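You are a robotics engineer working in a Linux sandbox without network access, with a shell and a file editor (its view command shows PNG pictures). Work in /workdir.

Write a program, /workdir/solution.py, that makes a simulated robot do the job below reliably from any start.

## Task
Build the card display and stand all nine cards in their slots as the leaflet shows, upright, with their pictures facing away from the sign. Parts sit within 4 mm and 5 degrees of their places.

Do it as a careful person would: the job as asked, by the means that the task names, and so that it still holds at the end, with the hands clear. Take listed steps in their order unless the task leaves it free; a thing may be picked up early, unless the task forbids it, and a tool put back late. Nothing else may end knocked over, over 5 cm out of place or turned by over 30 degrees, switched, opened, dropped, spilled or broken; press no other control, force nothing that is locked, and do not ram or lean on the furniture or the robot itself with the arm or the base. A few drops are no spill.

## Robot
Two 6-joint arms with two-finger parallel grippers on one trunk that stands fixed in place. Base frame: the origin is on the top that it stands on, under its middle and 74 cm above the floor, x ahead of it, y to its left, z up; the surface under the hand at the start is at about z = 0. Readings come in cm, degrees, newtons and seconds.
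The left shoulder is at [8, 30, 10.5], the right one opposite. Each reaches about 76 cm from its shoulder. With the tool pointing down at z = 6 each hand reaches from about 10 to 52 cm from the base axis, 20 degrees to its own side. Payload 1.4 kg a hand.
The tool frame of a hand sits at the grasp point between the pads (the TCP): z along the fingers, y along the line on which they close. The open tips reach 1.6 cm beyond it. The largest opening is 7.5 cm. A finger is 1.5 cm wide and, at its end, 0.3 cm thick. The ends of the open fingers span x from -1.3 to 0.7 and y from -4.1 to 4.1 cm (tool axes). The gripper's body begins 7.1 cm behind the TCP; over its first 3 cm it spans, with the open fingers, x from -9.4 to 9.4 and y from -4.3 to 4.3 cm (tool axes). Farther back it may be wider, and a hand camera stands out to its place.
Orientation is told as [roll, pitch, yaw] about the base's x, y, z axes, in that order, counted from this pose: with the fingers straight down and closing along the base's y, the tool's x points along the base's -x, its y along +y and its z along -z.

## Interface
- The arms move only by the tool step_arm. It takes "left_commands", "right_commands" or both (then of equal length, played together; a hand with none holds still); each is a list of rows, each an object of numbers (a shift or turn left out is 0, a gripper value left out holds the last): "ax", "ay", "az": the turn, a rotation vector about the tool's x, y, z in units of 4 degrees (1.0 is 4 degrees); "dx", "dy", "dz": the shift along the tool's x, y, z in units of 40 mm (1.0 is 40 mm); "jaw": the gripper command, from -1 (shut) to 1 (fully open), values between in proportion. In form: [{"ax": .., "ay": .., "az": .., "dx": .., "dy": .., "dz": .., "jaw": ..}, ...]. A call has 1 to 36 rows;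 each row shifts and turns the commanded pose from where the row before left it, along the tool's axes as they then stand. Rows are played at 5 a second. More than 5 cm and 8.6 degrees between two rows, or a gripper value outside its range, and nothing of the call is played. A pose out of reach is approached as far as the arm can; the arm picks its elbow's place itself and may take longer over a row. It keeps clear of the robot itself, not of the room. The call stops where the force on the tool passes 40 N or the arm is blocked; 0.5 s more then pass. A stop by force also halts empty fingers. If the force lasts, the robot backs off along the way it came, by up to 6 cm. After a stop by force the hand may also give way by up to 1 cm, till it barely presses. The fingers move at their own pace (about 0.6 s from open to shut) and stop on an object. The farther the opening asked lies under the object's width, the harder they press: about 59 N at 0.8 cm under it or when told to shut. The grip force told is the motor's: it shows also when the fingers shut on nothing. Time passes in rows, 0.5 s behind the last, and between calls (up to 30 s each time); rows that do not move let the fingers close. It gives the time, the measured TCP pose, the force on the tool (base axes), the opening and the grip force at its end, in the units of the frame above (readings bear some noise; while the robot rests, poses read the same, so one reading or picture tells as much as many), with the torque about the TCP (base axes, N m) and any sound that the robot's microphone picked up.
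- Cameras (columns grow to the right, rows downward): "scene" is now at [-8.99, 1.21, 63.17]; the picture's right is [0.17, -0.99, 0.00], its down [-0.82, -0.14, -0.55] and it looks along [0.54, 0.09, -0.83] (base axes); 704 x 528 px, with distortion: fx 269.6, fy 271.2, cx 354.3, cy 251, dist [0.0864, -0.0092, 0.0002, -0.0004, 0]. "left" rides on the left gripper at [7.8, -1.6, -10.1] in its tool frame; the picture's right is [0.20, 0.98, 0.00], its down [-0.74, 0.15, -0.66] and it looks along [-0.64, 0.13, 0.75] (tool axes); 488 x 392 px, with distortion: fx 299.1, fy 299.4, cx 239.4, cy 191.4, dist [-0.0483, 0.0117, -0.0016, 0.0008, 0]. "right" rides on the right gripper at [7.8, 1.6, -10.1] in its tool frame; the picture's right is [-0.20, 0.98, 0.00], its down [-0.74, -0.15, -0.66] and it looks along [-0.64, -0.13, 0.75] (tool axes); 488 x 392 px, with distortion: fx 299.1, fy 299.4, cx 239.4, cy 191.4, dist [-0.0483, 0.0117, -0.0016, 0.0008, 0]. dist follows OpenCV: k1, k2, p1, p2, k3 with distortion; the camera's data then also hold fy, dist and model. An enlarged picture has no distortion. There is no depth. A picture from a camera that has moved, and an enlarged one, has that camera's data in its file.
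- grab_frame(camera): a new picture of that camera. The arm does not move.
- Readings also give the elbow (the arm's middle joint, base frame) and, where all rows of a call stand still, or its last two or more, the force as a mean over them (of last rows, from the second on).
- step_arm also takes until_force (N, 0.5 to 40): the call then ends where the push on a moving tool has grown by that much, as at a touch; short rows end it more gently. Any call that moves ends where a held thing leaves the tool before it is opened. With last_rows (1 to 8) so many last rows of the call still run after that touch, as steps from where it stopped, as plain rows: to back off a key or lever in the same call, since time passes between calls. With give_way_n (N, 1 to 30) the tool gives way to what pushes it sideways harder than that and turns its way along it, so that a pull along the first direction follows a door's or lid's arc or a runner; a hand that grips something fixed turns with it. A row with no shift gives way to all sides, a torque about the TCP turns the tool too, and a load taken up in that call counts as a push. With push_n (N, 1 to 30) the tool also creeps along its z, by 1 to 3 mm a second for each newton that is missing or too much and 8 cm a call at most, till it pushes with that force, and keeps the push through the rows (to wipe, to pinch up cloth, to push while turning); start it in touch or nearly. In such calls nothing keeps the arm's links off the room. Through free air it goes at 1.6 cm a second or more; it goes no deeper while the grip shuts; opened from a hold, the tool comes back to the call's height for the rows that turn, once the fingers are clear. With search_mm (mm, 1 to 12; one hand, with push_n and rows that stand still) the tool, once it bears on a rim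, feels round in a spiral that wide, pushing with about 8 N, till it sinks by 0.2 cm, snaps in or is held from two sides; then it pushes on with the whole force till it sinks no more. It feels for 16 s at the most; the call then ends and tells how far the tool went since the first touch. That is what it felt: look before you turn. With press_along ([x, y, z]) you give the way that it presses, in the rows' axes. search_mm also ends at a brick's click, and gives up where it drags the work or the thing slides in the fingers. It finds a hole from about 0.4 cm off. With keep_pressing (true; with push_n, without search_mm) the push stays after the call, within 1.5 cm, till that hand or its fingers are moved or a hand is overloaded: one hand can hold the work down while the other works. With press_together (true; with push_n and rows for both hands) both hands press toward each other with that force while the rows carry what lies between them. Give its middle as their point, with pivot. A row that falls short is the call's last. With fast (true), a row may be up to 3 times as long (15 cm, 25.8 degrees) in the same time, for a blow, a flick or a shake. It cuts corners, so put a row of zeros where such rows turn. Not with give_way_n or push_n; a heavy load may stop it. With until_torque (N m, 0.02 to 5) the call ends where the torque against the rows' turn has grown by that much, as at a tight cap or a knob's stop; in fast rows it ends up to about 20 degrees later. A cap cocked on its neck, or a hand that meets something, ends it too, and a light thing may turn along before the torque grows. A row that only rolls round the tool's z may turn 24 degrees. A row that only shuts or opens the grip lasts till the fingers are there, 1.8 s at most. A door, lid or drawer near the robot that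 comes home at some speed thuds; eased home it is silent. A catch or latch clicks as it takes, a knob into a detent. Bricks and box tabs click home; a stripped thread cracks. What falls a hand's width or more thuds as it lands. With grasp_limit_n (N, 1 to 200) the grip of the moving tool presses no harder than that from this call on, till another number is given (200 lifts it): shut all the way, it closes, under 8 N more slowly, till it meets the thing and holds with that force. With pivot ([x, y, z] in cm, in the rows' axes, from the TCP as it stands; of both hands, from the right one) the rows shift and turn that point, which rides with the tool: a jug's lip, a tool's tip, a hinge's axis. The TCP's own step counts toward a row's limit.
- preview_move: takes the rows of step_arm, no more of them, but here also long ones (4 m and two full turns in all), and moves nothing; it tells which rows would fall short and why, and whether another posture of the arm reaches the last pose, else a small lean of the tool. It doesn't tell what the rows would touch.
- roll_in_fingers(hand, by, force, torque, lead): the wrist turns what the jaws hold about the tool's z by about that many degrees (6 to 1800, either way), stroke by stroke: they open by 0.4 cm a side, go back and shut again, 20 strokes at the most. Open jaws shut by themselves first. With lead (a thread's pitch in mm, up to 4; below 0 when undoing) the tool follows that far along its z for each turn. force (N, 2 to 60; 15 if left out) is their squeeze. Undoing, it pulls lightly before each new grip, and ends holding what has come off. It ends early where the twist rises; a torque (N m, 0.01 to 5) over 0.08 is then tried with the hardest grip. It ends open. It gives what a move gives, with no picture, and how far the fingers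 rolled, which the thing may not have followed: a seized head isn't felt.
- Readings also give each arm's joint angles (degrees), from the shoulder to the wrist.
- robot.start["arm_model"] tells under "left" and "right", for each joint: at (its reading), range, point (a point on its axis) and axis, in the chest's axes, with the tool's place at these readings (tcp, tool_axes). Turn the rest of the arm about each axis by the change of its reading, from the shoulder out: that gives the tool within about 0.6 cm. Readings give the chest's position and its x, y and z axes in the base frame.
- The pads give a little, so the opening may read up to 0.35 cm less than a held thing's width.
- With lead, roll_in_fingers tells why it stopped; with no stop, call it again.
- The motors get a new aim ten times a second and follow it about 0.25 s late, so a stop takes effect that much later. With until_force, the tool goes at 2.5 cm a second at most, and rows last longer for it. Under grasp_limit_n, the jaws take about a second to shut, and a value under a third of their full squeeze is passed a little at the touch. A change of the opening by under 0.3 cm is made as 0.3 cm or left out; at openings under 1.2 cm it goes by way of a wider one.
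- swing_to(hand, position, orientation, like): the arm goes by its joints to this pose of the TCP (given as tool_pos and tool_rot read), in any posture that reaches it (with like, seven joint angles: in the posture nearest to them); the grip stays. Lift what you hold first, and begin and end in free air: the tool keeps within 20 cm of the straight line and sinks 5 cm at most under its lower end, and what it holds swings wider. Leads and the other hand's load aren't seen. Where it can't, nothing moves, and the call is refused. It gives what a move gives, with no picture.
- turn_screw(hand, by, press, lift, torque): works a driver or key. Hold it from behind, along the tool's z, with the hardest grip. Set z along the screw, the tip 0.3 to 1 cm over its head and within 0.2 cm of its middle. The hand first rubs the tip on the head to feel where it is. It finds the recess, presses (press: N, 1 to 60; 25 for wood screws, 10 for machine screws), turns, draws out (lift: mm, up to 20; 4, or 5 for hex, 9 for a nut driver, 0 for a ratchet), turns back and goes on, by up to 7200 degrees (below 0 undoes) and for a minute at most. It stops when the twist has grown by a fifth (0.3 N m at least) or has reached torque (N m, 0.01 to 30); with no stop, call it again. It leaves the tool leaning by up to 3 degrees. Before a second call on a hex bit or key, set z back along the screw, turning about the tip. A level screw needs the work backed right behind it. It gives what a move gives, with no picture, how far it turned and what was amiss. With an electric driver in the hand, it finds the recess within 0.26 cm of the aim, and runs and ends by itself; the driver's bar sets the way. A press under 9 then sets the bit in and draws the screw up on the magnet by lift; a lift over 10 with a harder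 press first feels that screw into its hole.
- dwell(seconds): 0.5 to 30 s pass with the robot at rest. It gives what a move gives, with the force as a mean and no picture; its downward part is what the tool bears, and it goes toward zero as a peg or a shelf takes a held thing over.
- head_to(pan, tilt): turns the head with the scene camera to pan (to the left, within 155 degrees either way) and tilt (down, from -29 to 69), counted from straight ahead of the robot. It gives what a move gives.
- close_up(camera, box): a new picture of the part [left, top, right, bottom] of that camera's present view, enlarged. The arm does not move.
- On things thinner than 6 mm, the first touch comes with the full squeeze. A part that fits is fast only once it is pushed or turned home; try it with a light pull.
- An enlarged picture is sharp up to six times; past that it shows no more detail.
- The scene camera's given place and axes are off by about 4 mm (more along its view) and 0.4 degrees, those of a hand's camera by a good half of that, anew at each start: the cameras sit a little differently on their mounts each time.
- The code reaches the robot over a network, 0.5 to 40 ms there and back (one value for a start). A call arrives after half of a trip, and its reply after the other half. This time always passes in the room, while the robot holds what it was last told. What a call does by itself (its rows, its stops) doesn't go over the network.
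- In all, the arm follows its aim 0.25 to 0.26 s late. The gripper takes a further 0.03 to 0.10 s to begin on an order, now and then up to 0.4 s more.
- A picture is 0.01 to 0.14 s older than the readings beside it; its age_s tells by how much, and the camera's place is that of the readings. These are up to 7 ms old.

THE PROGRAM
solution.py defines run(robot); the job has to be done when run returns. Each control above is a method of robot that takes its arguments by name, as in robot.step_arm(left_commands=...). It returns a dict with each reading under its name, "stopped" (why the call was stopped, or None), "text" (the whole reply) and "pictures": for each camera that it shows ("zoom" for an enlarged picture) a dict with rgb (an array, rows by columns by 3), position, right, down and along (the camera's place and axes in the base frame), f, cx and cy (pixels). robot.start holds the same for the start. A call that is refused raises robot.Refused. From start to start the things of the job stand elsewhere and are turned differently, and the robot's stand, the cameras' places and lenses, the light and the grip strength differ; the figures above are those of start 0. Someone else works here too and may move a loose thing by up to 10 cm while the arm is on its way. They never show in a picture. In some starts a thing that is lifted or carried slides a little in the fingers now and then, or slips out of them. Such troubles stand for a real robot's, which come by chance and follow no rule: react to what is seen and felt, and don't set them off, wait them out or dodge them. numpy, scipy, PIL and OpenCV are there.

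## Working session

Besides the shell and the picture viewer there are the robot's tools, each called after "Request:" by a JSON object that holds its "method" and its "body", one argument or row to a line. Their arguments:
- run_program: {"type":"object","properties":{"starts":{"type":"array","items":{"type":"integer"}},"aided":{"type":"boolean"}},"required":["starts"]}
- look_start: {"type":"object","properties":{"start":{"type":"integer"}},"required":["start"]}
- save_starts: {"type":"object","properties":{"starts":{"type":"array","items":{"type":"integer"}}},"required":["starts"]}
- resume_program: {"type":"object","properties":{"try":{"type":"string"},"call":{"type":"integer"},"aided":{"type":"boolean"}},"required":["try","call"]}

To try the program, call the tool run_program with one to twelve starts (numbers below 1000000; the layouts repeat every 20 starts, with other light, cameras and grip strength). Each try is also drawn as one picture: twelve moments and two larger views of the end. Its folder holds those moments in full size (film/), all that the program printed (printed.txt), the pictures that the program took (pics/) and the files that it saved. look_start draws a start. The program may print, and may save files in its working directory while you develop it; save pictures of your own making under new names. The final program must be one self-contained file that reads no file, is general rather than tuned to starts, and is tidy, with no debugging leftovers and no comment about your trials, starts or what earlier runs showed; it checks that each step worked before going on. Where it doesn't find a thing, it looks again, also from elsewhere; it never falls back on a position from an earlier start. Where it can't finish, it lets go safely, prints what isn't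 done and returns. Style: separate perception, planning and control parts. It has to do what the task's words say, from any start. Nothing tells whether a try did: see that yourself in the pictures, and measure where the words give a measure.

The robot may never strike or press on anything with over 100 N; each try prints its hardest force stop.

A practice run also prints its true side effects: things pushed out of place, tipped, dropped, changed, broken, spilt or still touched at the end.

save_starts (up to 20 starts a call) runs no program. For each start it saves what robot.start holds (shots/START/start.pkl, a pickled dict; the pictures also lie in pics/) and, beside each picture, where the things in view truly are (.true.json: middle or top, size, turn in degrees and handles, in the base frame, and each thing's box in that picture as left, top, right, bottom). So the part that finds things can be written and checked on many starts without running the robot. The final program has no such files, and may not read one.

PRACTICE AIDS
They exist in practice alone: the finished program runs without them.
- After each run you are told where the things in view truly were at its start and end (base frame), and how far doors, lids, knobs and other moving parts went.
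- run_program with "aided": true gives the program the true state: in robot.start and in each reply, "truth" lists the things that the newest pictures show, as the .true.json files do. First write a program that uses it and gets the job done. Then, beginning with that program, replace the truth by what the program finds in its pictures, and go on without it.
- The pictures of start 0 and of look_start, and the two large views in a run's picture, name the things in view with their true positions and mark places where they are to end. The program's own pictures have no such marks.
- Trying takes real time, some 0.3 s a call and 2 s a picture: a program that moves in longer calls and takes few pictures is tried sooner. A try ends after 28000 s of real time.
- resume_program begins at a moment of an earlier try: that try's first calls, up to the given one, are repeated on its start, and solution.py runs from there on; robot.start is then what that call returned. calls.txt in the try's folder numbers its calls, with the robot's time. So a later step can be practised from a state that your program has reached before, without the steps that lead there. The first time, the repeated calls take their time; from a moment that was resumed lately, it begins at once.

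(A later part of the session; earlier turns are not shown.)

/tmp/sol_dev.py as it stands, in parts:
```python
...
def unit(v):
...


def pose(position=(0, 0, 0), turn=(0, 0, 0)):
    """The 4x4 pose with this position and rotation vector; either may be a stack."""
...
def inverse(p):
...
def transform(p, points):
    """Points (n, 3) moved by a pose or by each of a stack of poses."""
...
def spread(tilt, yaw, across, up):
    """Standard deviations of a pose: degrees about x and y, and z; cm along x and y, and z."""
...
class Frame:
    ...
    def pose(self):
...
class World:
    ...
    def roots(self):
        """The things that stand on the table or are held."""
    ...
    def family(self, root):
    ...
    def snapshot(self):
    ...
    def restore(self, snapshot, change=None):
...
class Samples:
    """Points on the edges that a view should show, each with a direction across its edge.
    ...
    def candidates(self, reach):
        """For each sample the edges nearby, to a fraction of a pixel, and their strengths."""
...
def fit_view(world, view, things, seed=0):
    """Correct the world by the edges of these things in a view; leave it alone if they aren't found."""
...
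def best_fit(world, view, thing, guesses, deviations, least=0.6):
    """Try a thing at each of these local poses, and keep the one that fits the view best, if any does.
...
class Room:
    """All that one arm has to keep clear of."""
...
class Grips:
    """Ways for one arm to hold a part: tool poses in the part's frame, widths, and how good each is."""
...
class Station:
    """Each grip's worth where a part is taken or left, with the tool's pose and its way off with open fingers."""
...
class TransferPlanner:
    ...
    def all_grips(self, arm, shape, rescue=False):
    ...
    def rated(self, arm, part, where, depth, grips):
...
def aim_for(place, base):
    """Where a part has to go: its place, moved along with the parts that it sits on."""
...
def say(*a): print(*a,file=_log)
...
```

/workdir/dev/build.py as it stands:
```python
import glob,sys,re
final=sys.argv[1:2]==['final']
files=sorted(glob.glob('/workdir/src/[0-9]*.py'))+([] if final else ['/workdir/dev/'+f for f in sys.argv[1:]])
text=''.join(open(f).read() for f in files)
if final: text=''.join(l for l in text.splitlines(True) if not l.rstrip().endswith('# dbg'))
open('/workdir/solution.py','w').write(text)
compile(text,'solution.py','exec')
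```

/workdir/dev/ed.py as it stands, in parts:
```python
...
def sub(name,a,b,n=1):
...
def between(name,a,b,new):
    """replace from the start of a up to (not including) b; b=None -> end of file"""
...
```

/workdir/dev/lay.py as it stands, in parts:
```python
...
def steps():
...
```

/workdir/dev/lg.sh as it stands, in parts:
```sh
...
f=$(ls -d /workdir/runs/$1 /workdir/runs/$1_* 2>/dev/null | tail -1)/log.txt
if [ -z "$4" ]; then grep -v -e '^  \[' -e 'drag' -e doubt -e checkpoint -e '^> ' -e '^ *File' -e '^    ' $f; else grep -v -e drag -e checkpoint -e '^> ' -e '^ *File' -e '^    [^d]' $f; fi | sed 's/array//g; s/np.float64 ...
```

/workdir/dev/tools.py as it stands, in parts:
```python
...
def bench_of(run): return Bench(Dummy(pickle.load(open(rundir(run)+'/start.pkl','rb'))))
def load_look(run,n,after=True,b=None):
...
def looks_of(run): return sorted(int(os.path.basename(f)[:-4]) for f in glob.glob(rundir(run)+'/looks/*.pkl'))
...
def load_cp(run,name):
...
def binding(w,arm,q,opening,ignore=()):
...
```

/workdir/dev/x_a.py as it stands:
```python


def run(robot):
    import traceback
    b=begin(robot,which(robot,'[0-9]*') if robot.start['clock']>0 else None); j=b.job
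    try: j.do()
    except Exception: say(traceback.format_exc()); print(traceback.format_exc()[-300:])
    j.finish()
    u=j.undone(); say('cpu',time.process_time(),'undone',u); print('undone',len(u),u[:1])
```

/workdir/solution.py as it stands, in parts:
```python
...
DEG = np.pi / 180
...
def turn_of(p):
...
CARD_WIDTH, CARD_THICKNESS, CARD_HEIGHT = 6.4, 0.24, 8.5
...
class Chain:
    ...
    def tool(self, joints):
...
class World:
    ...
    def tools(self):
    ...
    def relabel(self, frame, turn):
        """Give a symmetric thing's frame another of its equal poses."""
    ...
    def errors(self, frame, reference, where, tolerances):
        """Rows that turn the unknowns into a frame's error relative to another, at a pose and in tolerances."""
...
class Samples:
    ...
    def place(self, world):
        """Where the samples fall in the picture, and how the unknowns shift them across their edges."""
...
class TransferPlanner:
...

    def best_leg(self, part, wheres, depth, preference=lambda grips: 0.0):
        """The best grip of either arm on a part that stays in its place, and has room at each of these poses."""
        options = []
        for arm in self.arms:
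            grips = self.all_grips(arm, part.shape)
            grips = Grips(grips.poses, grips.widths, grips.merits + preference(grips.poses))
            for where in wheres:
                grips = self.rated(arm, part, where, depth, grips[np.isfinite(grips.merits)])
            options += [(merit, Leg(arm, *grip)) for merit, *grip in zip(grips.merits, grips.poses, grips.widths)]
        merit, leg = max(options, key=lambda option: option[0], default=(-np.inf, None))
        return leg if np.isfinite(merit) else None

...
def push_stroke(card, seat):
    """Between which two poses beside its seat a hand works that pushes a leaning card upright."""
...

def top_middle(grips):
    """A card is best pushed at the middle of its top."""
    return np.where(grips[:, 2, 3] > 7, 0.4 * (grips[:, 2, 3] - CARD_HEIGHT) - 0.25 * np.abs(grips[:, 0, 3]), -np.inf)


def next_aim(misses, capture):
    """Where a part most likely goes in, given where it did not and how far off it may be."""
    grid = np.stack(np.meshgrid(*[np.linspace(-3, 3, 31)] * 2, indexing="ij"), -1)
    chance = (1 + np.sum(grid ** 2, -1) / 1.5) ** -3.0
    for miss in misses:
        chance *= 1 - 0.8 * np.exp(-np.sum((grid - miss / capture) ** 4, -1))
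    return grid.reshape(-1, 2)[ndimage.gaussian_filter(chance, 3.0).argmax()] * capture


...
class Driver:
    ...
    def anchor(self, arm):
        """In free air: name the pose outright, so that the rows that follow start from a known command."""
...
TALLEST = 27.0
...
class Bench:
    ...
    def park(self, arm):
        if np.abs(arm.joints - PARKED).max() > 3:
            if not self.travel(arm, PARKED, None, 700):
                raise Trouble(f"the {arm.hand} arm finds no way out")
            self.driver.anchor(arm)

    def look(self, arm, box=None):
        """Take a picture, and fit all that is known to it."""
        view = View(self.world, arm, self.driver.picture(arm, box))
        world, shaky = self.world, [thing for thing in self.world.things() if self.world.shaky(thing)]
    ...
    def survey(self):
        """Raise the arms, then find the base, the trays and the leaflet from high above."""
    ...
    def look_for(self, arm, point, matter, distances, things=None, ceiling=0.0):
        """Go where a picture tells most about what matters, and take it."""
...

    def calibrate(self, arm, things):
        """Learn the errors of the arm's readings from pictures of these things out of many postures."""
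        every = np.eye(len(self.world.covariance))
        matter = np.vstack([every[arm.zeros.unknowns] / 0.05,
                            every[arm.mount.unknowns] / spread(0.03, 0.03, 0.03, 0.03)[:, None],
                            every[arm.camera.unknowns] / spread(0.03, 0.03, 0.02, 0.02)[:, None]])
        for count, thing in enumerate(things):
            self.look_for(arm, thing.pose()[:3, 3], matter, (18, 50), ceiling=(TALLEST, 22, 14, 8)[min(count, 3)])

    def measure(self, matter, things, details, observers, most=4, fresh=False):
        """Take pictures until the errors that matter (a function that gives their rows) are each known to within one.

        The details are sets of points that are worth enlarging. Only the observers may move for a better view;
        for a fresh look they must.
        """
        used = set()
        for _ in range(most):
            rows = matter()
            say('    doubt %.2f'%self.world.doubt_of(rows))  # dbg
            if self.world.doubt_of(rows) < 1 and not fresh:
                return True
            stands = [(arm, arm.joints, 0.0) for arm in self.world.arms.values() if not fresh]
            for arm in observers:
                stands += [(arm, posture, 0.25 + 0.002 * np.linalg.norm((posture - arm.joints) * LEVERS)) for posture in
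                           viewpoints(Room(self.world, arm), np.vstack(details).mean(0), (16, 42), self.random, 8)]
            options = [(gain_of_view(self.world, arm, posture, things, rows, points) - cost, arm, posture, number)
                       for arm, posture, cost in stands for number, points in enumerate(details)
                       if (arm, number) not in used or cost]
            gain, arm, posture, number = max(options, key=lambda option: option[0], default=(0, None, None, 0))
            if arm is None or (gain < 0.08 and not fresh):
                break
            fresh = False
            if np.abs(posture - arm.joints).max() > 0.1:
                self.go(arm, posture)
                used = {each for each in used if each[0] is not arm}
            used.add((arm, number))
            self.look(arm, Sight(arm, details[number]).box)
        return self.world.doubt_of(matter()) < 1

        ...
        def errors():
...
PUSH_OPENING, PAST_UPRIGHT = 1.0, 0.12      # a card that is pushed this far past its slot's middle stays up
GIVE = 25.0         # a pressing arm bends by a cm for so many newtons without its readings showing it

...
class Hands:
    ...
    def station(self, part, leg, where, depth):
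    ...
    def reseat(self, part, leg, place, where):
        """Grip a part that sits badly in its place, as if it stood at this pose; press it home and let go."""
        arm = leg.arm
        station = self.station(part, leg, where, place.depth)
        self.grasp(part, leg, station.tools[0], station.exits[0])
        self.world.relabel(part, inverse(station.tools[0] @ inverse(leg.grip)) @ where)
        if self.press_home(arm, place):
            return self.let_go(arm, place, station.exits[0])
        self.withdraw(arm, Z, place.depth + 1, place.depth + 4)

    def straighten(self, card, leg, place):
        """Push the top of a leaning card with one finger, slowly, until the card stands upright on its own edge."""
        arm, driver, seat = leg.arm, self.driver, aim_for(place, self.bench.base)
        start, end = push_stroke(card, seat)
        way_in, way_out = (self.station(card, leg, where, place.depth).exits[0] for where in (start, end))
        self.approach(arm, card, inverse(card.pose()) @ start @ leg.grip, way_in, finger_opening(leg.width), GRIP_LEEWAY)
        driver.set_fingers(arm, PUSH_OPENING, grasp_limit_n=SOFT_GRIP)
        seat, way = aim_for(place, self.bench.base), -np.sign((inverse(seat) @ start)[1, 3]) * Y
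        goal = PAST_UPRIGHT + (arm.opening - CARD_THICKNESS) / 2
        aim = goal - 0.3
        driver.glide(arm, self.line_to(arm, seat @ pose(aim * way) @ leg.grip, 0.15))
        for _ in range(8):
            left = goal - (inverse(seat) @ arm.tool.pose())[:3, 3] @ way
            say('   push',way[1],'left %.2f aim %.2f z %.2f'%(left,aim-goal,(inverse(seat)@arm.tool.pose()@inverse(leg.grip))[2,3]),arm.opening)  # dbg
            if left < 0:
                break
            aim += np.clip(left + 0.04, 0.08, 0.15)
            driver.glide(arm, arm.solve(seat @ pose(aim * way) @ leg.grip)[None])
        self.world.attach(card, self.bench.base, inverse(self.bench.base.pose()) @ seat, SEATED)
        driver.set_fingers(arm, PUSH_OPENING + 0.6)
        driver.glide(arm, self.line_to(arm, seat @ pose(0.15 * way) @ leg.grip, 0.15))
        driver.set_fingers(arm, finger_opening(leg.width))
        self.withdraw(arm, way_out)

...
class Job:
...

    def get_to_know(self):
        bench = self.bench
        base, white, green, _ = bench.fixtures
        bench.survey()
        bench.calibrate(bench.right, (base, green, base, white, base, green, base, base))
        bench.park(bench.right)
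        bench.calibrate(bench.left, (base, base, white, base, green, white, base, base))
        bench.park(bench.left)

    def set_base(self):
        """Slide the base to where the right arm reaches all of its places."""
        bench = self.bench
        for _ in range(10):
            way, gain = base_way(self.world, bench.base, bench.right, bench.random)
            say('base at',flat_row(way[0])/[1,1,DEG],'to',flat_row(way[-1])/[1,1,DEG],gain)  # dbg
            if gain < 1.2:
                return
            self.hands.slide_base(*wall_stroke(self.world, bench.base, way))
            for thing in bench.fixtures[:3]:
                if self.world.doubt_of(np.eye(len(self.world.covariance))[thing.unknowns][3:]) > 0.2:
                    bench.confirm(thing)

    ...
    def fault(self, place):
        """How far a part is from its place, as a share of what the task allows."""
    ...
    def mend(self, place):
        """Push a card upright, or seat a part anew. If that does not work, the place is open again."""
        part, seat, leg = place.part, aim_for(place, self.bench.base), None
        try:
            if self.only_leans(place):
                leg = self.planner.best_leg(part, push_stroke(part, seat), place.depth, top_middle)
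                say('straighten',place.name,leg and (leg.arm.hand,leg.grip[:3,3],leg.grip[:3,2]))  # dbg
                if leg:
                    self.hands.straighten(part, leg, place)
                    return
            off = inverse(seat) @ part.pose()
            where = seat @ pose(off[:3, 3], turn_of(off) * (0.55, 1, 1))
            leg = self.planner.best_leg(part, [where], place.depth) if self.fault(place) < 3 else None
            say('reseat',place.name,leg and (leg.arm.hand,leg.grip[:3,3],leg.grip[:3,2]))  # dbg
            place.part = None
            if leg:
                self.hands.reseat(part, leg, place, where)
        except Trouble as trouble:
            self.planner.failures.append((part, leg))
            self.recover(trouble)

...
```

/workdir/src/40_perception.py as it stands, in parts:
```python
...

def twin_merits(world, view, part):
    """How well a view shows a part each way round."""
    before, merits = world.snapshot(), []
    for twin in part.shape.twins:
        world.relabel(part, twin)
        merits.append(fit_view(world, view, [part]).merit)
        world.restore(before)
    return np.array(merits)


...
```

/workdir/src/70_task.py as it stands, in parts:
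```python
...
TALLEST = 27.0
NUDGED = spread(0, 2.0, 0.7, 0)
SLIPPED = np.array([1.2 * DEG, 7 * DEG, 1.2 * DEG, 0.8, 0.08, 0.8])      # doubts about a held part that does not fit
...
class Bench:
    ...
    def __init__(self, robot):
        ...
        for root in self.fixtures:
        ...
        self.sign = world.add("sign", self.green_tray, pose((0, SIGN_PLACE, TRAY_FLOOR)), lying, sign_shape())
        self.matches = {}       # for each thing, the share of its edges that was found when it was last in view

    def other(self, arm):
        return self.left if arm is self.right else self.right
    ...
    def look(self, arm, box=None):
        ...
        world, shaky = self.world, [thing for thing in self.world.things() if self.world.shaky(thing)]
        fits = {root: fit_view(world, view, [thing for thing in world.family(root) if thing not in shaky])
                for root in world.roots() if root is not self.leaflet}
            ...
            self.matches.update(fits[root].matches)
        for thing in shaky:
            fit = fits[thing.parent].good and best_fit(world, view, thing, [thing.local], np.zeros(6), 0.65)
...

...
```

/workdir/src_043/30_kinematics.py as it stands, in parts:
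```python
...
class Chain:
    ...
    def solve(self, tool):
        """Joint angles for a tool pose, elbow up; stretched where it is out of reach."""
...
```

```bash
cd /workdir/dev; cat > t71.py <<'E'
from tools import *
for run,cp,name in (('045_start43','mend1082','teal card'),('045_start46','mend1056','teal card'),('045_start50','mend1084','black card')):
    b=load_cp(run,cp); j=b.job; pl=[p for p in j.places if p.name==name][0]; part=pl.part; seat=aim_for(pl,b.base)
    print(run,'sign rel',transform(inverse(seat)@b.sign.pose(),b.sign.shape.skin).min(0),transform(inverse(seat)@b.sign.pose(),b.sign.shape.skin).max(0))
    for y in (-0.2,0,0.2,0.4,0.56):
        g=j.planner.all_grips(b.right,part.shape); g=g[g.poses[:,2,3]>6]
        r=j.planner.rated(b.right,part,seat@pose(y*Y),pl.depth,g); k=np.argsort(-r.merits)[:3]
        print(y,np.isfinite(r.merits).sum(),[(r.merits[i].round(1),*r.poses[i,[0,2],3],r.poses[i,0,2].round(2)) for i in k])
        if y==0: best=r.poses[k[0]]
    for y in (0,0.56):
        st=Station(Room(b.world,b.right,[part],other_arm=False),part.shape,seat@pose(y*Y),pl.depth,Grips(best[None],np.array([.1]),np.zeros(1)))
        t=seat@pose(y*Y)@best
        for op in (2.1,1.3): print('  ',y,op,binding(b.world,b.right,b.right.solve(t),op,[part])[:3])
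E
python3 t71.py | sed 's/np.float64//g; s/np.int64//g'; grep -n 'def card_shape' -A28 ../src/20_kit.py; grep -n 'def finger_balls' -B12 -A22 ../src/30_kinematics.py
```

```text
045_start43 sign rel [-10.53   3.66   9.2 ] [10.48  5.97 13.76]
-0.2 19 [((-1.2), (1.2), (8.3), (0.41)), ((-1.2), (0.0), (8.3), (0.41)), ((-1.2), (-1.2), (8.3), (0.41))]
0 14 [((-1.7), (1.2), (8.3), (0.41)), ((-1.7), (0.0), (8.3), (0.41)), ((-1.7), (-1.2), (8.3), (0.41))]
0.2 0 [((-inf), (-2.4), (7.3), (0.0)), ((-inf), (-2.4), (7.3), (0.1)), ((-inf), (-2.4), (7.3), (0.21))]
0.4 0 [((-inf), (-2.4), (7.3), (0.0)), ((-inf), (-2.4), (7.3), (0.1)), ((-inf), (-2.4), (7.3), (0.21))]
0.56 0 [((-inf), (-2.4), (7.3), (0.0)), ((-inf), (-2.4), (7.3), (0.1)), ((-inf), (-2.4), (7.3), (0.21))]
   0 2.1 [((0.39), 'sign', 91), ((1.66), 'black card', 55), ((2.86), 'post', 45)]
   0 1.3 [((0.54), 'sign', 45), ((1.45), 'black card', 55), ((2.86), 'post', 45)]
   0.56 2.1 [((-0.17), 'sign', 91), ((1.38), 'black card', 55), ((2.59), 'post', 45)]
   0.56 1.3 [((0.15), 'sign', 45), ((1.27), 'black card', 55), ((2.59), 'post', 45)]
045_start46 sign rel [-10.5    3.69   9.23] [10.52  6.01 13.77]
-0.2 17 [((-1.1), (-2.4), (8.3), (0.41)), ((-1.1), (-1.2), (8.3), (0.41)), ((-1.2), (0.0), (8.3), (0.41))]
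0 12 [((-1.5), (-2.4), (8.3), (0.41)), ((-1.5), (-2.4), (8.3), (0.5)), ((-1.5), (-1.2), (8.3), (0.5))]
0.2 12 [((-2.6), (-2.4), (8.3), (0.5)), ((-2.6), (-2.4), (8.3), (0.41)), ((-2.7), (-1.2), (8.3), (0.5))]
0.4 0 [((-inf), (-2.4), (7.3), (0.0)), ((-inf), (-2.4), (7.3), (0.1)), ((-inf), (-2.4), (7.3), (0.21))]
0.56 0 [((-inf), (-2.4), (7.3), (0.0)), ((-inf), (-2.4), (7.3), (0.1)), ((-inf), (-2.4), (7.3), (0.21))]
   0 2.1 [((0.45), 'sign', 91), ((1.24), 'orange card', 58), ((3.18), 'pink card', 46)]
   0 1.3 [((0.75), 'sign', 30), ((0.95), 'orange card', 58), ((3.34), 'post', 30)]
   0.56 2.1 [((-0.11), 'sign', 91), ((0.85), 'orange card', 58), ((3.01), 'post', 91)]
   0.56 1.3 [((0.29), 'sign', 91), ((0.66), 'orange card', 58), ((3.19), 'post', 91)]
045_start50 sign rel [-17.85   3.76   9.21] [ 3.16  5.96 13.73]
-0.2 13 [((-1.1), (-2.4), (8.3), (0.41)), ((-1.2), (-1.2), (8.3), (0.41)), ((-1.2), (0.0), (8.3), (0.41))]
0 6 [((-1.6), (-2.4), (8.3), (0.41)), ((-1.6), (-1.2), (8.3), (0.41)), ((-1.6), (0.0), (8.3), (0.41))]
0.2 0 [((-inf), (-2.4), (7.3), (0.0)), ((-inf), (-2.4), (7.3), (0.1)), ((-inf), (-2.4), (7.3), (0.21))]
0.4 0 [((-inf), (-2.4), (7.3), (0.0)), ((-inf), (-2.4), (7.3), (0.1)), ((-inf), (-2.4), (7.3), (0.21))]
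0.56 0 [((-inf), (-2.4), (7.3), (0.0)), ((-inf), (-2.4), (7.3), (0.1)), ((-inf), (-2.4), (7.3), (0.21))]
   0 2.1 [((-0.16), 'round', ((25), (67))), ((0.41), 'sign', 91), ((1.24), 'teal card', 61)]
   0 1.3 [((-0.16), 'round', ((25), (67))), ((0.42), 'sign', 45), ((0.94), 'teal card', 61)]
   0.56 2.1 [((-0.48), 'round', ((25), (67))), ((-0.15), 'sign', 91), ((0.88), 'teal card', 58)]
   0.56 1.3 [((-0.48), 'round', ((25), (67))), ((-0.02), 'sign', 45), ((0.66), 'teal card', 58)]
212:def card_shape(paint):
213-    shape = Shape(paint, 1, 0.09, (0, 0, CARD_HEIGHT / 2))
214-    x, y = CARD_WIDTH / 2, CARD_THICKNESS / 2
215-    shape.cuboid((-x, -y, 0), (x, y, CARD_HEIGHT))
216-    shape.drawing(np.array([(-2.32, -y, 2.6), (-2.32, -y, 7.6), (2.32, -y, 7.6), (2.32, -y, 2.6)]), -Y, paint)
217-    shape.patch((-2.8, 0, 8.1), (2.8, 0, 8.1), 5)
218-    for side in (-2.8, 2.8):
219-        shape.patch((side, 0, 5), (side, 0, 7), 2)
220-    shape.holds(list(itertools.product((-2.4, -1.2, 0, 1.2, 2.4), [0], (7.3, 8.3)))
221-                + list(itertools.product((-2.4, 2.4), [0], (1, 3.5, 5.7))), Y, CARD_THICKNESS)
222-    shape.lies([90 * X], [X, Y, Z])
223-    return shape.done()
224-
225-
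226-# Where the white tray's holders are.
227-CARD_HOLDERS = [(0, y) for y in (-5.4, 0, 5.4, 10.8)] + [(-8.82, y) for y in (-8.1, -2.7, 2.7, 8.1, 13.5)]
228-PACKED_CARDS = ["pink", "red", "teal", "yellow", "green", "purple", "blue", "orange", "black"]
229-SIDE_HOLDERS = [(6.6, -3.5), (10.6, -3.5)]
230-POST_HOLDERS = [(6.14, 14.3), (10.36, 9.71)]
231-CARD_HOLDER_FLOOR, HOLDER_TOP, POST_HOLDER_TOP = 0.7, 1.85, 3.25
232-
233-# Where the parts lie on the green tray.
234-SHELF_PLACES, SIGN_PLACE = (-6.6, 0, 6.6), -12.6
235-
236-# The leaflet: the rows from the front, each from the left as seen from the front.
237-LEAFLET = [["red", "blue", "yellow"], ["green", "pink", "purple"], ["orange", "teal", "black"]]
238-
239-
240-def white_tray_shape():
98-    return np.c_[line(a, b, count), np.full(count, radius)]
99-
100-
101-FINGER_TIP, FINGER_ROOT = 1.6, -6.6
102-FINGER_OUTLINE = [(FINGER_TIP, 0.7, -0.7), (0.0, 0.8, -1.8), (-2.0, 0.9, -3.5), (-4.0, 1.0, -5.6),
103-                  (-5.4, 1.1, -7.8), (FINGER_ROOT, 1.2, -9.4)]       # z, and x of both edges
104-
105-
106-def finger_thickness(z):
107-    return np.interp(z, [FINGER_ROOT, FINGER_TIP], [2.4, 0.3])
108-
109-
110:def finger_balls(opening):
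111-    rows = []
112-    heights, fronts, backs = np.array(FINGER_OUTLINE[::-1]).T
113-    for z in (1.4, 0.7, 0.0, -0.9, -1.9, -3.0, -4.3, -5.8):
114-        radius = finger_thickness(z) / 2 + 0.05
115-        front, back = np.interp(z, heights, fronts) - radius, np.interp(z, heights, backs) + radius
116-        for y in (-opening / 2 - radius, opening / 2 + radius):
117-            rows.append(balls((front, y, z), (back, y, z), 2 + int((front - back) / 1.9), radius))
118-    for y in (-opening / 2 - 0.9, opening / 2 + 0.9):
119-        rows.append(balls((-8.8, y, -7.4), (-7.0, y, -7.6), 2, 1.1))
120-    return np.vstack(rows)
121-
122-
123-def link_balls(camera_side):
124-    """Balls that cover the upper arm, the forearm, the wrist and the gripper's body."""
125-    camera = (8.8, 1.9 * camera_side, -11.2)
126-    gripper = [balls((0.2, y, -8.1), (-8.5, y, -8.1), 6, 1.2) for y in (-3.2, 0, 3.2)]
127-    gripper += [balls((-4.4, 0, -11.5), (-4.4, 0, -18), 3, 3.3), balls((-8.3, 0, -10.6), (-8.3, 0, -10.6), 1, 2.0),
128-                balls((0, 0.5 * camera_side, -12.5), camera, 5, 0.8), balls(camera, camera, 1, 1.8)]
129-    return [balls((0, 0, 5), (0, 0, 26.4), 6, 4.2),
130-            np.vstack([balls((0, 0, 0), (1, 0, 4), 2, 5.0), balls((6, 0, 6), (24.5, 0, 6), 6, 3.9)]),
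131-            np.vstack([balls((0, 0, 0), (2, 0, 3), 2, 4.3), balls((7, 0, 5.5), (7, 0, 7.5), 2, 4.2)]),
132-            np.vstack(gripper)]
```

```bash
cd /workdir/dev; cat > t72.py <<'E'
from tools import *
import collections
def weakest(s):
    off,st=s.candidates(2.0); found=np.minimum((st*(np.abs(off)<1)).max(1,initial=0)/.5,1); sure=s.weight*(s.weight>.4)
    g=unit(s.per_twist[:,3:]*(1,1,0))[:,:2] if 0 else s.per_twist[:,3:]/np.linalg.norm(s.per_twist[:,3:],axis=1,keepdims=True)
    B=(g*sure[:,None]).T@g; A=(g*(sure*found)[:,None]).T@g; k=3
    from scipy.linalg import eigh
    return eigh(A+.7*k*np.eye(3),B+k*np.eye(3),eigvals_only=True)[0],sure.sum(),(sure*found).sum()/max(sure.sum(),1e-6)
for run in sys.argv[1:]:
    b=bench_of(run); R=collections.defaultdict(list)
    for n in looks_of(run)[:70]:
        _,a,v=load_look(run,n,True,b); w=b.world
        for root in w.roots():
            if root is b.leaflet: continue
            s=Samples(w,v,w.family(root),5.0)
            if len(s.rows)<12: continue
            wk,t,o=weakest(s)
            if t>60 and o>.55: R[root.name+('*' if root.parent else '')].append(wk)
    print(run,*['%s n%d %s'%(k,len(v),np.percentile(v,[0,10,50]).round(2)) for k,v in R.items()],sep=' | ')
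E
python3 t72.py 045_start44 045_start40 045_start43 & python3 t72.py 045_start45 045_start46 045_start49 045_start50; wait
```

```text
045_start44 | base n35 [0.44 0.53 0.71] | green tray n13 [0.22 0.25 0.27] | white tray n16 [0.46 0.6  0.74] | side* n15 [0.36 0.46 0.67] | shelf n21 [0.17 0.34 0.39] | sign n14 [0.18 0.2  0.73]
045_start40 | base n34 [0.38 0.49 0.72] | green tray n15 [0.5  0.67 0.75] | white tray n21 [0.54 0.62 0.75] | side* n10 [0.58 0.67 0.73] | shelf n17 [0.53 0.63 0.7 ] | sign n6 [0.66 0.67 0.71] | shelf* n12 [0.65 0.7  0.78]
045_start43 | base n39 [0.33 0.45 0.72] | green tray n16 [0.64 0.66 0.76] | white tray n22 [0.52 0.57 0.74] | side* n12 [0.53 0.55 0.72] | shelf n20 [0.52 0.68 0.7 ] | sign n13 [0.48 0.55 0.7 ] | shelf* n10 [0.67 0.69 0.76]
045_start45 | base n37 [0.22 0.42 0.65] | green tray n18 [0.54 0.62 0.74] | white tray n19 [0.33 0.59 0.72] | sign n14 [0.2  0.61 0.7 ] | side* n12 [0.21 0.4  0.65] | shelf n18 [0.68 0.7  0.71] | shelf* n9 [0.51 0.66 0.73]
045_start46 | base n31 [0.23 0.43 0.66] | green tray n15 [0.23 0.58 0.73] | white tray n21 [0.54 0.57 0.69] | side* n15 [0.57 0.64 0.7 ] | shelf n14 [0.61 0.65 0.71] | sign n6 [0.57 0.61 0.69] | shelf* n12 [0.66 0.67 0.72]
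045_start49 | base n38 [0.42 0.52 0.72] | green tray n13 [0.63 0.65 0.72] | white tray n28 [0.36 0.6  0.67] | sign n11 [0.33 0.61 0.67] | side* n10 [0.45 0.48 0.66] | shelf n15 [0.6  0.61 0.71] | shelf* n10 [0.5  0.67 0.77] | post* n1 [0.7 0.7 0.7]
045_start50 | base n36 [0.38 0.43 0.65] | green tray n16 [0.44 0.5  0.7 ] | white tray n15 [0.55 0.58 0.72] | side* n16 [0.39 0.42 0.63] | shelf n14 [0.59 0.62 0.71] | sign n9 [0.39 0.45 0.6 ] | shelf* n7 [0.68 0.69 0.74]
```

```bash
cd /workdir; python3 - <<'E'
import glob,re
n=0
for f in sorted(glob.glob('runs/0[3-4]*/log.txt')):
    t=open(f).read()
    if 'checkpoint get_to_know' not in t: continue
    n+=1
    t=t.split('checkpoint get_to_know')[0]
    x=[(m[0][:1],int(m[1]),float(m[2])) for m in re.findall(r'(base|tray) (\d+)/(\d\.\d+)X',t) if int(m[1])>70]
    if x: print(f.split('/')[1],x)
print(n)
E
cat src/60_control.py
```

```text
033_start1 [('t', 141, 0.4)]
033_start2 [('t', 141, 0.52)]
037_start14 [('t', 92, 0.43)]
037_start18 [('t', 131, 0.4), ('t', 86, 0.47), ('t', 119, 0.47)]
041_start21 [('t', 144, 0.49)]
041_start31 [('t', 82, 0.33), ('t', 137, 0.49), ('t', 156, 0.55)]
041_start34 [('t', 169, 0.55)]
041_start35 [('t', 91, 0.45), ('t', 116, 0.46)]
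041_start37 [('t', 87, 0.51), ('t', 222, 0.52)]
041_start38 [('b', 117, 0.48)]
045_start43 [('t', 101, 0.45), ('t', 154, 0.5)]
045_start44 [('t', 149, 0.5), ('t', 197, 0.38), ('t', 287, 0.51), ('t', 139, 0.34)]
045_start46 [('t', 159, 0.51)]
045_start48 [('b', 236, 0.16), ('t', 301, 0.08), ('t', 319, 0.11), ('t', 362, 0.35), ('t', 180, 0.46)]
045_start49 [('b', 76, 0.47)]
045_start50 [('t', 249, 0.52), ('t', 177, 0.52)]
29


# ======================================================================================
# Control
# ======================================================================================

STIFFNESS = np.array([80, 80, 80, 10, 10, 10]) * DEG           # N m for each degree that a joint is held back
STICTION = np.array([0.3, 0.7, 0.45, 0.5, 0.45, 0.42])         # how far a command leads when a joint breaks away
JOINT_LAG = np.array([0.155, 0.5, 0.33, 0.22, 0.235, 0.21])    # how far friction holds a moving joint back
JOINT_SCATTER = np.array([0.1, 0.2, 0.15, 0.17, 0.17, 0.17])   # how exactly a joint can be set
JOINT_SETS = np.array(list(itertools.product((0, 1), repeat=6)), bool)
ROW_SHIFT, ROW_TURN, MOST_ROWS = 4.0, 4 * DEG, 36
NO_WRENCH = np.zeros(6)


class Trouble(Exception):
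    """A step did not work."""


class Stopped(Trouble):
    """The robot ended a move early."""


class Astray(Trouble):
    """A thing is not where it was thought to be."""

    def __init__(self, thing):
        super().__init__(f"the {thing.name} is not where it should be")
        self.thing = thing


class Sag:
    """Learns how far an arm's joints come to rest from their commands, friction aside."""

    def __init__(self):
        self.samples, self.weights = np.zeros((0, 3, 6)), np.zeros((0, 6))

    def kinship(self, postures):
        squares = np.sum((postures[..., None, :] - self.samples[:, 0]) ** 2, -1)
        return 0.1 * np.exp(-squares / 10000) + 0.01 * np.exp(-squares / 200)

    def note(self, posture, miss, moved):
        self.samples = np.concatenate([self.samples[-150:], [[posture, miss, np.where(moved, 0.2, 3.0) ** 2]]])
        postures, misses, variances = self.samples.transpose(1, 0, 2)
        kinship = self.kinship(postures)
        self.weights = np.transpose([np.linalg.solve(kinship + np.diag(variance), miss)
                                     for variance, miss in zip(variances.T, misses.T)])

    def at(self, postures):
        return self.kinship(postures) @ self.weights


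class Driver:
    """Sends the arms through postures, and keeps the world's model up with the readings."""

    def __init__(self, robot, world):
        self.robot, self.world = robot, world
        self.commands = {arm: arm.read for arm in world.arms.values()}
        self.sags = {arm: Sag() for arm in world.arms.values()}
        self.habits = {arm: np.eye(4) for arm in world.arms.values()}      # what else it takes to arrive, hereabouts

    def call(self, control, **arguments):
        try:
            return getattr(self.robot, control)(**arguments)
        except self.robot.Refused as refusal:
            raise Trouble(f"{control} was refused: {refusal}") from refusal

    def note(self, reply):
        for hand, arm in self.world.arms.items():
            arm.moved_to(read_pose(reply[hand + "_tool_pos"], reply[hand + "_tool_rot"]))
            arm.opening = max(reply[hand + "_width"], 0.0)
        return reply

    def wait(self, seconds):
        self.note(self.call("dwell", seconds=seconds))

    def picture(self, arm, box=None):
        """A picture, taken when the arm is at rest where it was last read."""
        for _ in range(4):
            if box is None:
                picture = self.call("grab_frame", camera=arm.hand)["pictures"][arm.hand]
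            else:
                picture = self.call("close_up", camera=arm.hand, box=box)["pictures"]["zoom"]
            shift, turn = size_of(inverse(arm.read @ arm.given_camera) @ camera_pose(picture))
            if shift < 0.35 and turn < 0.4 * DEG:
                break
            say('!! not at rest',shift,turn/DEG)  # dbg
            self.wait(1.0)
        return picture

    def lead(self, arm, postures, wrench=NO_WRENCH):
        """How far commands have to lead for the tool to bear its load, and to press with this torque and force."""
        wrench, part = np.broadcast_to(wrench, np.shape(postures)), arm.held()
        if part:
            lever = arm.chain.tool(postures)[..., :3, :3] @ transform(part.local, part.shape.middle[None])[0] / 100
            wrench = wrench + part.shape.weight * np.concatenate([np.cross(lever, Z), 0 * lever + Z], -1)
        torques = np.einsum("...ij,...i->...j", arm.chain.rates(postures), wrench * [1, 1, 1, 0.01, 0.01, 0.01]) / DEG
        return self.sags[arm].at(postures) + torques / STIFFNESS

    def play(self, arm, commands, opening=None, **options):
        """One row for each of these joint commands, or more where a step is too long for a row."""
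        chain = arm.chain
        path = [chain.solve(self.commands[arm])]
        for command in np.clip(chain.solve(arm.reading(np.array(commands)) @ self.habits[arm]), chain.low, chain.high):
            shift, turn = size_of(inverse(chain.tool(path[-1])) @ chain.tool(command))
            length = max(shift / 4.6, turn / (8.2 * DEG))
            path += list(line(path[-1], command, 2 if length < 1 else 3 + int(length))[1:])
        for first in range(1, len(path), MOST_ROWS):
            self.send(arm, chain.tool(np.array(path[first:first + MOST_ROWS])), opening, **options)

    def send(self, arm, tools, opening, **options):
        steps = inverse(np.concatenate([[self.commands[arm]], tools[:-1]])) @ tools
        rows = [dict(zip(("dx", "dy", "dz", "ax", "ay", "az"), map(float, row)))
                for row in np.c_[steps[:, :3, 3] / ROW_SHIFT, turn_of(steps) / ROW_TURN]]
        if opening is not None:
            rows[0]["jaw"] = float(np.clip(2 * opening / OPEN - 1, -1, 1))
        reply = self.note(self.call("step_arm", **{arm.hand + "_commands": rows}, **options))
        fell_short = "out of reach" in reply["text"]
        if fell_short: say('!! fell short',arm.joints)  # dbg
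        self.commands[arm] = arm.read if reply["stopped"] or fell_short else tools[-1]
        if reply["stopped"]:
            raise Stopped(f"the {arm.hand} arm was stopped: {reply['stopped']}")

    def anchor(self, arm):
        """In free air: name the pose outright, so that the rows that follow start from a known command."""
        tool = arm.read
        try:
            self.note(self.call("swing_to", hand=arm.hand, position=tool[:3, 3].tolist(),
                                orientation=pose_angles(tool).tolist()))
        except Trouble as trouble:
            say('!! anchor',trouble)  # dbg
            return
        self.commands[arm] = tool

    def set_fingers(self, arm, opening, **options):
        self.send(arm, self.commands[arm][None], opening, **options)

    def glide(self, arm, postures, wrench=NO_WRENCH, opening=None):
        """Through postures that lie close together, one a row, leading each joint by its friction."""
        postures = np.asarray(postures)
        heading = np.clip(np.diff(np.vstack([arm.joints, postures]), axis=0) / 0.08, -1, 1)
        self.play(arm, postures + self.lead(arm, postures, wrench) + JOINT_LAG * heading, opening)

    def follow(self, arm, way, speed=1.0, opening=None):
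        """Through free air along straight joint moves, slowing down at each corner."""
        postures, self.habits[arm] = [arm.joints], np.eye(4)
        for corner in way:
            start = postures[-1]
            tools = arm.chain.tool(line(start, corner, 21))
            shifts, turns = size_of(inverse(tools[:-1]) @ tools[1:])
            pace = max(shifts.max() / 3.0, turns.max() / (5.3 * DEG))
            share = np.linspace(0, 1, 3 + int(20 * pace / speed))[1:, None]
            postures += list(start + (corner - start) * share * share * (3 - 2 * share))
        postures, last_leg = np.array(postures[1:] + 2 * postures[-1:]), postures[-1] - start
        heading = np.clip(np.diff(np.vstack([arm.joints, postures]), axis=0) / 0.08, -1, 1)
        heading[-3:] = np.clip(last_leg, -1, 1)
        self.play(arm, postures + self.lead(arm, postures) + JOINT_LAG * heading, opening)
        miss = postures[-1] - arm.joints
        shift, turn = size_of(inverse(arm.chain.tool(arm.joints)) @ arm.chain.tool(postures[-1]))
        if shift > 1.8 or turn > 3.5 * DEG:
            say('!! miss',miss,arm.joints,shift,turn/DEG)  # dbg
            raise Stopped(f"the {arm.hand} arm did not arrive")
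        self.sags[arm].note(arm.joints, self.sags[arm].at(arm.joints) + np.clip(miss, -0.7, 0.7), np.abs(last_leg) > 2.0)
        self.make_up_for(arm, miss, 0.0)

    def make_up_for(self, arm, miss, share):
        """Add a miss to the commands from now on, but only this share of what friction may account for."""
        by_friction = np.clip(miss, -0.6, 0.6)
        here, there = arm.chain.tool(arm.joints + np.outer((0, 1), share * by_friction + 0.8 * (miss - by_friction)))
        self.habits[arm] = self.habits[arm] @ inverse(here) @ there

    def drag(self, arm, tools, middle):
        """Pull something over the table through these tool poses, pressing ever harder while its middle lags."""
        wrench = np.array([0, 0, 0, 0, 0, 1.0])
        for goal in tools:
            for _ in range(5):
                self.glide(arm, [arm.solve(goal)], wrench)
                tool, rates = arm.tool.pose(), arm.chain.rates(arm.joints)[2:5]
                lag = np.r_[turn_of(goal @ inverse(tool))[2], (goal - tool)[:2, 3]]
                wrench[2:5] += 0.7 * np.linalg.solve(rates / STIFFNESS @ rates.T * (1, 0.01, 0.01) / DEG, lag)
                wrench[2:5] /= max(1.0, abs(wrench[2]) / 1.8, np.linalg.norm(wrench[3:5]) / 16)
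                off = np.linalg.norm(((goal - tool) @ middle)[:2, 3]) + 12 * abs(lag[0])
                say('   drag',flat_row(tool@middle)/[1,1,DEG],flat_row(goal@middle)/[1,1,DEG],wrench[2:5],'z %.2f'%(tool-goal)[2,3],arm.opening)  # dbg
                if off < 1.0:
                    break
            if off > 3.0 or arm.opening < 0.5:
                return

    def settle(self, arm, tool, frame, tolerances, tries=10):
        """Nudge the joints until a frame that rides with the tool is as near its goal as the tolerances ask."""
        goal = arm.solve(tool)
        to_frame = adjoint(inverse(shifted(frame, -tool[:3, 3])))
        rates = to_frame @ arm.chain.rates(goal) / tolerances[:, None]
        for _ in range(tries):
            miss = rates @ (goal - arm.joints)
            if miss @ miss < 1:
                return True
            steps = [np.linalg.solve((rates * chosen).T @ (rates * chosen) + np.eye(6), (rates * chosen).T @ miss)
                     for chosen in JOINT_SETS[1:]]
            costs = [np.sum((miss - rates @ step) ** 2) + 0.5 * np.sum((rates * chosen * JOINT_SCATTER) ** 2)
                     for step, chosen in zip(steps, JOINT_SETS[1:])]
            step, chosen = steps[np.argmin(costs)], JOINT_SETS[1 + np.argmin(costs)]
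            target = arm.joints + step
            rest = target + self.lead(arm, target)
            self.play(arm, [rest + 1.3 * STICTION * np.sign(step) * chosen, rest, rest])
            self.make_up_for(arm, target - arm.joints, 0.3)
        return False
```

```bash
cd /workdir/dev; cat ed.py; cat > e1.py <<'E'
from ed import *
sub('40','''        self.matches = {}
        for number, thing in enumerate(samples.things):
            weights''','''        ways = unit(samples.per_twist[:, 3:])
        shares = np.linalg.solve(ways.T * sure @ ways + 3 * np.eye(3), ways.T * (sure * found) @ ways + 2.1 * np.eye(3))
        self.weakest = np.linalg.eigvals(shares).real.min()      # the share that was found of the edges across any one way
        self.matches = {}
        for number, thing in enumerate(samples.things):
            weights''')
sub('40','''def twin_merits(''','''def track(world, view, root, things, deviations):
    """Fit things where they are thought to be; if that leaves edges unexplained, also as if they had been moved a little."""
    before = world.snapshot()
    fit = fit_view(world, view, things)
    if fit.total < (30 if root.parent else 60) or (fit.good and fit.weakest > 0.45):
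        return fit
    after = world.snapshot()
    world.restore(before)
    moved = best_fit(world, view, root, [root.local], deviations, 0.65 if root.parent else 0.7)
    if moved and not (fit.good and (moved.merit < fit.merit + 4 or moved.weakest < fit.weakest + 0.15)):
        say('  tracked',root.name,'%.2f %.2f -> %.2f %.2f'%(fit.overall,fit.weakest,moved.overall,moved.weakest),(inverse(before[0][world.frames.index(root)])@root.local)[:3,3])  # dbg
        return moved
    world.restore(after)
    return fit


def twin_merits(''')
between('70','''        fits = {root: fit_view(''','''        for thing in shaky:''','''        fits = {root: track(world, view, root, [thing for thing in world.family(root) if thing not in shaky],
                            SLIPPED if root.parent else NUDGED)
                for root in world.roots() if root is not self.leaflet}
        for root, fit in fits.items():
            self.matches.update(fit.matches)
            self.disturbed |= fit.total > 100 and fit.overall < 0.3
''')
sub('70','''last in view
''','''last in view
        self.disturbed = False  # whether a thing in plain view has been missing
''')
sub('70','NUDGED = spread(0, 2.0, 0.7, 0)','NUDGED = spread(0, 2.0, 0.9, 0)')
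E
python3 e1.py; grep -n 'for thing in shaky' -B8 -A8 ../src/70_task.py; grep -n NUDGED ../src/*
```

```text
import glob
def sub(name,a,b,n=1):
    f=glob.glob('/workdir/src/%s*'%name)[0] if name[0].isdigit() else name
    s=open(f).read(); assert a in s,(f,a); open(f,'w').write(s.replace(a,b) if n==0 else s.replace(a,b,n))
def between(name,a,b,new):
    """replace from the start of a up to (not including) b; b=None -> end of file"""
    f=glob.glob('/workdir/src/%s*'%name)[0] if name[0].isdigit() else name
    s=open(f).read(); i=s.index(a); j=len(s) if b is None else s.index(b,i+1); open(f,'w').write(s[:i]+new+s[j:])
86-        view = View(self.world, arm, self.driver.picture(arm, box))
87-        world, shaky = self.world, [thing for thing in self.world.things() if self.world.shaky(thing)]
88-        fits = {root: track(world, view, root, [thing for thing in world.family(root) if thing not in shaky],
89-                            SLIPPED if root.parent else NUDGED)
90-                for root in world.roots() if root is not self.leaflet}
91-        for root, fit in fits.items():
92-            self.matches.update(fit.matches)
93-            self.disturbed |= fit.total > 100 and fit.overall < 0.3
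94:        for thing in shaky:
95-            fit = fits[thing.parent].good and best_fit(world, view, thing, [thing.local], np.zeros(6), 0.65)
96-            if fit:
97-                fits[thing] = fit
98-                self.matches.update(fit.matches)
99-        return view, fits
100-
101-    def look_from_above(self, arm, point):
102-        options = viewpoints(Room(self.world, arm), np.r_[point, 2.0], (32, 55), self.random, 40, TALLEST)
../src/70_task.py:10:NUDGED = spread(0, 2.0, 0.9, 0)
../src/70_task.py:89:                            SLIPPED if root.parent else NUDGED)
../src/70_task.py:191:    def confirm(self, thing, guesses=(), deviations=NUDGED):
../src/75_hands.py:260:                    self.world.loosen(self.bench.base, 0.1 * NUDGED)
../src/75_hands.py:304:            self.world.loosen(self.bench.base, 0.05 * NUDGED)
```

```bash
cd /workdir/dev; cat > e2.py <<'E'
from ed import *
between('50','def top_middle(','def next_aim(','''def pushing(grips):
    """Those of a card's grips that serve to push it, best at the middle of its top. They may lean away from the sign."""
    grips, top = grips[grips.poses[:, 2, 3] > 7], pose(CARD_HEIGHT * Z)
    merits = grips.merits + 0.4 * (grips.poses[:, 2, 3] - CARD_HEIGHT) - 0.25 * np.abs(grips.poses[:, 0, 3])
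    leaning = top @ pose(turn=7 * DEG * X) @ inverse(top) @ grips.poses
    return Grips(grips.poses, grips.widths, merits) + Grips(leaning, grips.widths, merits - 0.6)


''')
sub('50','depth, preference=lambda grips: 0.0):','depth, choice=lambda grips: grips):')
sub('50','''            grips = self.all_grips(arm, part.shape)
            grips = Grips(grips.poses, grips.widths, grips.merits + preference(grips.poses))
''','''            grips = choice(self.all_grips(arm, part.shape))
''')
sub('80','place.depth, top_middle)','place.depth, pushing)')
sub('75','''        aim = goal - 0.3
''','''        aim = goal - 0.3 - (transform(leg.grip, PUSH_POINTS) @ way).max()
''')
sub('75',"left = goal - (inverse(seat) @ arm.tool.pose())[:3, 3] @ way","left = goal - (transform(inverse(seat) @ arm.tool.pose(), PUSH_POINTS) @ way).max()")
sub('75','''GIVE = 25.0''','''PUSH_POINTS = np.outer((-0.4, 1.5), Z)      # from where to where along the tool a finger meets the card
GIVE = 25.0''')
between('80','''            off = inverse(seat) @ part.pose()''','''        except Trouble as trouble:
            self.planner.failures.append((part, leg))
            self.recover''','''            if self.fault(place) > 3:
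                place.part = None
                return
            off = inverse(seat) @ part.pose()
            for share in (0.55, 0.2):
                where = seat @ pose(off[:3, 3], turn_of(off) * (share, 1, 1))
                leg = self.planner.best_leg(part, [where], place.depth)
                say('reseat',place.name,leg and (leg.arm.hand,leg.grip[:3,3],leg.grip[:3,2]))  # dbg
                if leg:
                    self.hands.reseat(part, leg, place, where)
                    return
''')
sub('75','''        self.world.relabel(part, inverse(station.tools[0] @ inverse(leg.grip)) @ where)
''','''        self.world.relabel(part, inverse(station.tools[0] @ inverse(leg.grip)) @ where)
        place.part = None
''')
between('80','    def get_to_know(','    def set_base(','''    def get_to_know(self):
        """Find the things and learn the arms' errors. If something is moved meanwhile, all is learnt anew."""
        bench, blank = self.bench, self.world.snapshot()
        base, white, green, _ = bench.fixtures
        for attempt in range(4):
            self.world.restore(blank)
            bench.survey()
            for arm, things in ((bench.right, (base, green, base, white, base, green, base, base)),
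                                (bench.left, (base, base, white, base, green, white, base, base))):
                for count, thing in enumerate(things):
                    if not bench.disturbed or attempt == 3:
                        bench.calibrate(arm, thing, (TALLEST, 22, 14, 8)[min(count, 3)])
                bench.park(arm)
            if not bench.disturbed:
                return

''')
between('70','    def calibrate(','    def measure(','''    def calibrate(self, arm, thing, ceiling):
        """Take the picture of a thing that tells most about the errors of the arm's readings."""
        every = np.eye(len(self.world.covariance))
        matter = np.vstack([every[arm.zeros.unknowns] / 0.05,
                            every[arm.mount.unknowns] / spread(0.03, 0.03, 0.03, 0.03)[:, None],
                            every[arm.camera.unknowns] / spread(0.03, 0.03, 0.02, 0.02)[:, None]])
        self.look_for(arm, thing.pose()[:3, 3], matter, (18, 50), ceiling=ceiling)

''')
sub('70','''            self.driver.anchor(arm)
        for arm in (self.right, self.left, self.right):''','''            self.driver.anchor(arm)
        self.disturbed = False
        for root in self.fixtures:
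            root.known = False
        for arm in (self.right, self.left, self.right):''')
E
python3 e2.py; python3 build.py x_common.py x_a.py; cat > t73.py <<'E'
from tools import *
for run,cp,name in (('045_start43','mend1082','teal card'),('045_start46','mend1056','teal card'),('045_start50','mend1084','black card')):
    b=load_cp(run,cp); j=b.job
    for pl in j.steps[-1]:
      part=pl.part; seat=aim_for(pl,b.base)
      for lean in (-6,6):
        part.local=inverse(b.base.pose())@seat@pose(turn=lean*DEG*X)
        leg=j.planner.best_leg(part,push_stroke(part,seat),pl.depth,pushing)
        print(run,pl.name,lean,leg and (leg.arm.hand,leg.grip[:3,3],leg.grip[:3,2]))
      part.local=inverse(b.base.pose())@seat
E
cat > t74.py <<'E'
from tools import *
import solution
run=sys.argv[1]; b=bench_of(run)
for n in looks_of(run)[int(sys.argv[2]):int(sys.argv[3])]:
    _,a,v=load_look(run,n,False,b); w=b.world
    for root in w.roots():
        if root is b.leaflet: continue
        g=solution.say; solution.say=lambda *x: print(run,n,*x)
        track(w,v,root,w.family(root),SLIPPED if root.parent else NUDGED)
E
head -5 tools.py; python3 t73.py & python3 t74.py 045_start44 0 45; wait
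```

```text
import sys,json,glob,pickle,os,time
_src=''.join(open(f).read() for f in sorted(glob.glob('/workdir/src/[0-9]*.py'))+['/workdir/dev/x_common.py'])
open('/tmp/sol_dev.py','w').write(_src); sys.path.insert(0,'/tmp')
from sol_dev import *
import sol_dev
045_start43 orange card -6 ('right', array([-1.2 ,  0.02,  8.3 ]), array([ 0.74,  0.08, -0.66]))
045_start43 orange card 6 ('right', array([0.  , 0.02, 8.3 ]), array([ 0.74,  0.08, -0.66]))
045_start43 teal card -6 ('right', array([0.  , 0.02, 8.3 ]), array([ 0.5 ,  0.11, -0.86]))
045_start43 teal card 6 ('right', array([0.  , 0.02, 8.3 ]), array([ 0.5 ,  0.11, -0.86]))
045_start43 black card -6 None
045_start43 black card 6 ('right', array([0.  , 0.02, 8.3 ]), array([ 0.5 ,  0.11, -0.86]))
045_start46 orange card -6 ('right', array([-1.2 ,  0.02,  8.3 ]), array([ 0.74,  0.08, -0.66]))
045_start46 orange card 6 ('right', array([0.  , 0.02, 8.3 ]), array([ 0.74,  0.08, -0.66]))
045_start46 teal card -6 ('right', array([0.  , 0.02, 8.3 ]), array([ 0.5 ,  0.11, -0.86]))
045_start46 teal card 6 ('right', array([0.  , 0.02, 8.3 ]), array([ 0.5 ,  0.11, -0.86]))
045_start46 black card -6 None
045_start46 black card 6 ('right', array([0.  , 0.02, 8.3 ]), array([ 0.5 ,  0.11, -0.86]))
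045_start50 orange card -6 ('right', array([-1.2 ,  0.02,  8.3 ]), array([ 0.74,  0.08, -0.66]))
045_start50 orange card 6 ('right', array([0.  , 0.02, 8.3 ]), array([ 0.74,  0.08, -0.66]))
045_start50 teal card -6 ('right', array([0.  , 0.02, 8.3 ]), array([ 0.41,  0.11, -0.91]))
045_start50 teal card 6 ('right', array([0.  , 0.02, 8.3 ]), array([ 0.5 ,  0.11, -0.86]))
045_start50 black card -6 ('right', array([-2.4 ,  0.02,  8.3 ]), array([ 0.41,  0.11, -0.91]))
045_start50 black card 6 ('right', array([0.  , 0.02, 8.3 ]), array([ 0.5 ,  0.11, -0.86]))
  tracked green tray 0.78 0.31 -> 0.94 0.79 [ 2.23  0.02 -0.  ]
  tracked green tray 0.72 0.36 -> 0.90 0.79 [ 2.1   0.21 -0.01]
  tracked green tray 0.74 0.25 -> 0.92 0.74 [ 2.24  0.06 -0.  ]
  tracked green tray 0.59 0.26 -> 0.86 0.67 [ 1.84 -0.13 -0.  ]
  tracked side 0.64 0.39 -> 0.94 0.72 [ 0.01  0.12 -0.39]
  tracked side 0.55 0.24 -> 0.89 0.58 [ 0.02  0.03 -0.44]
```

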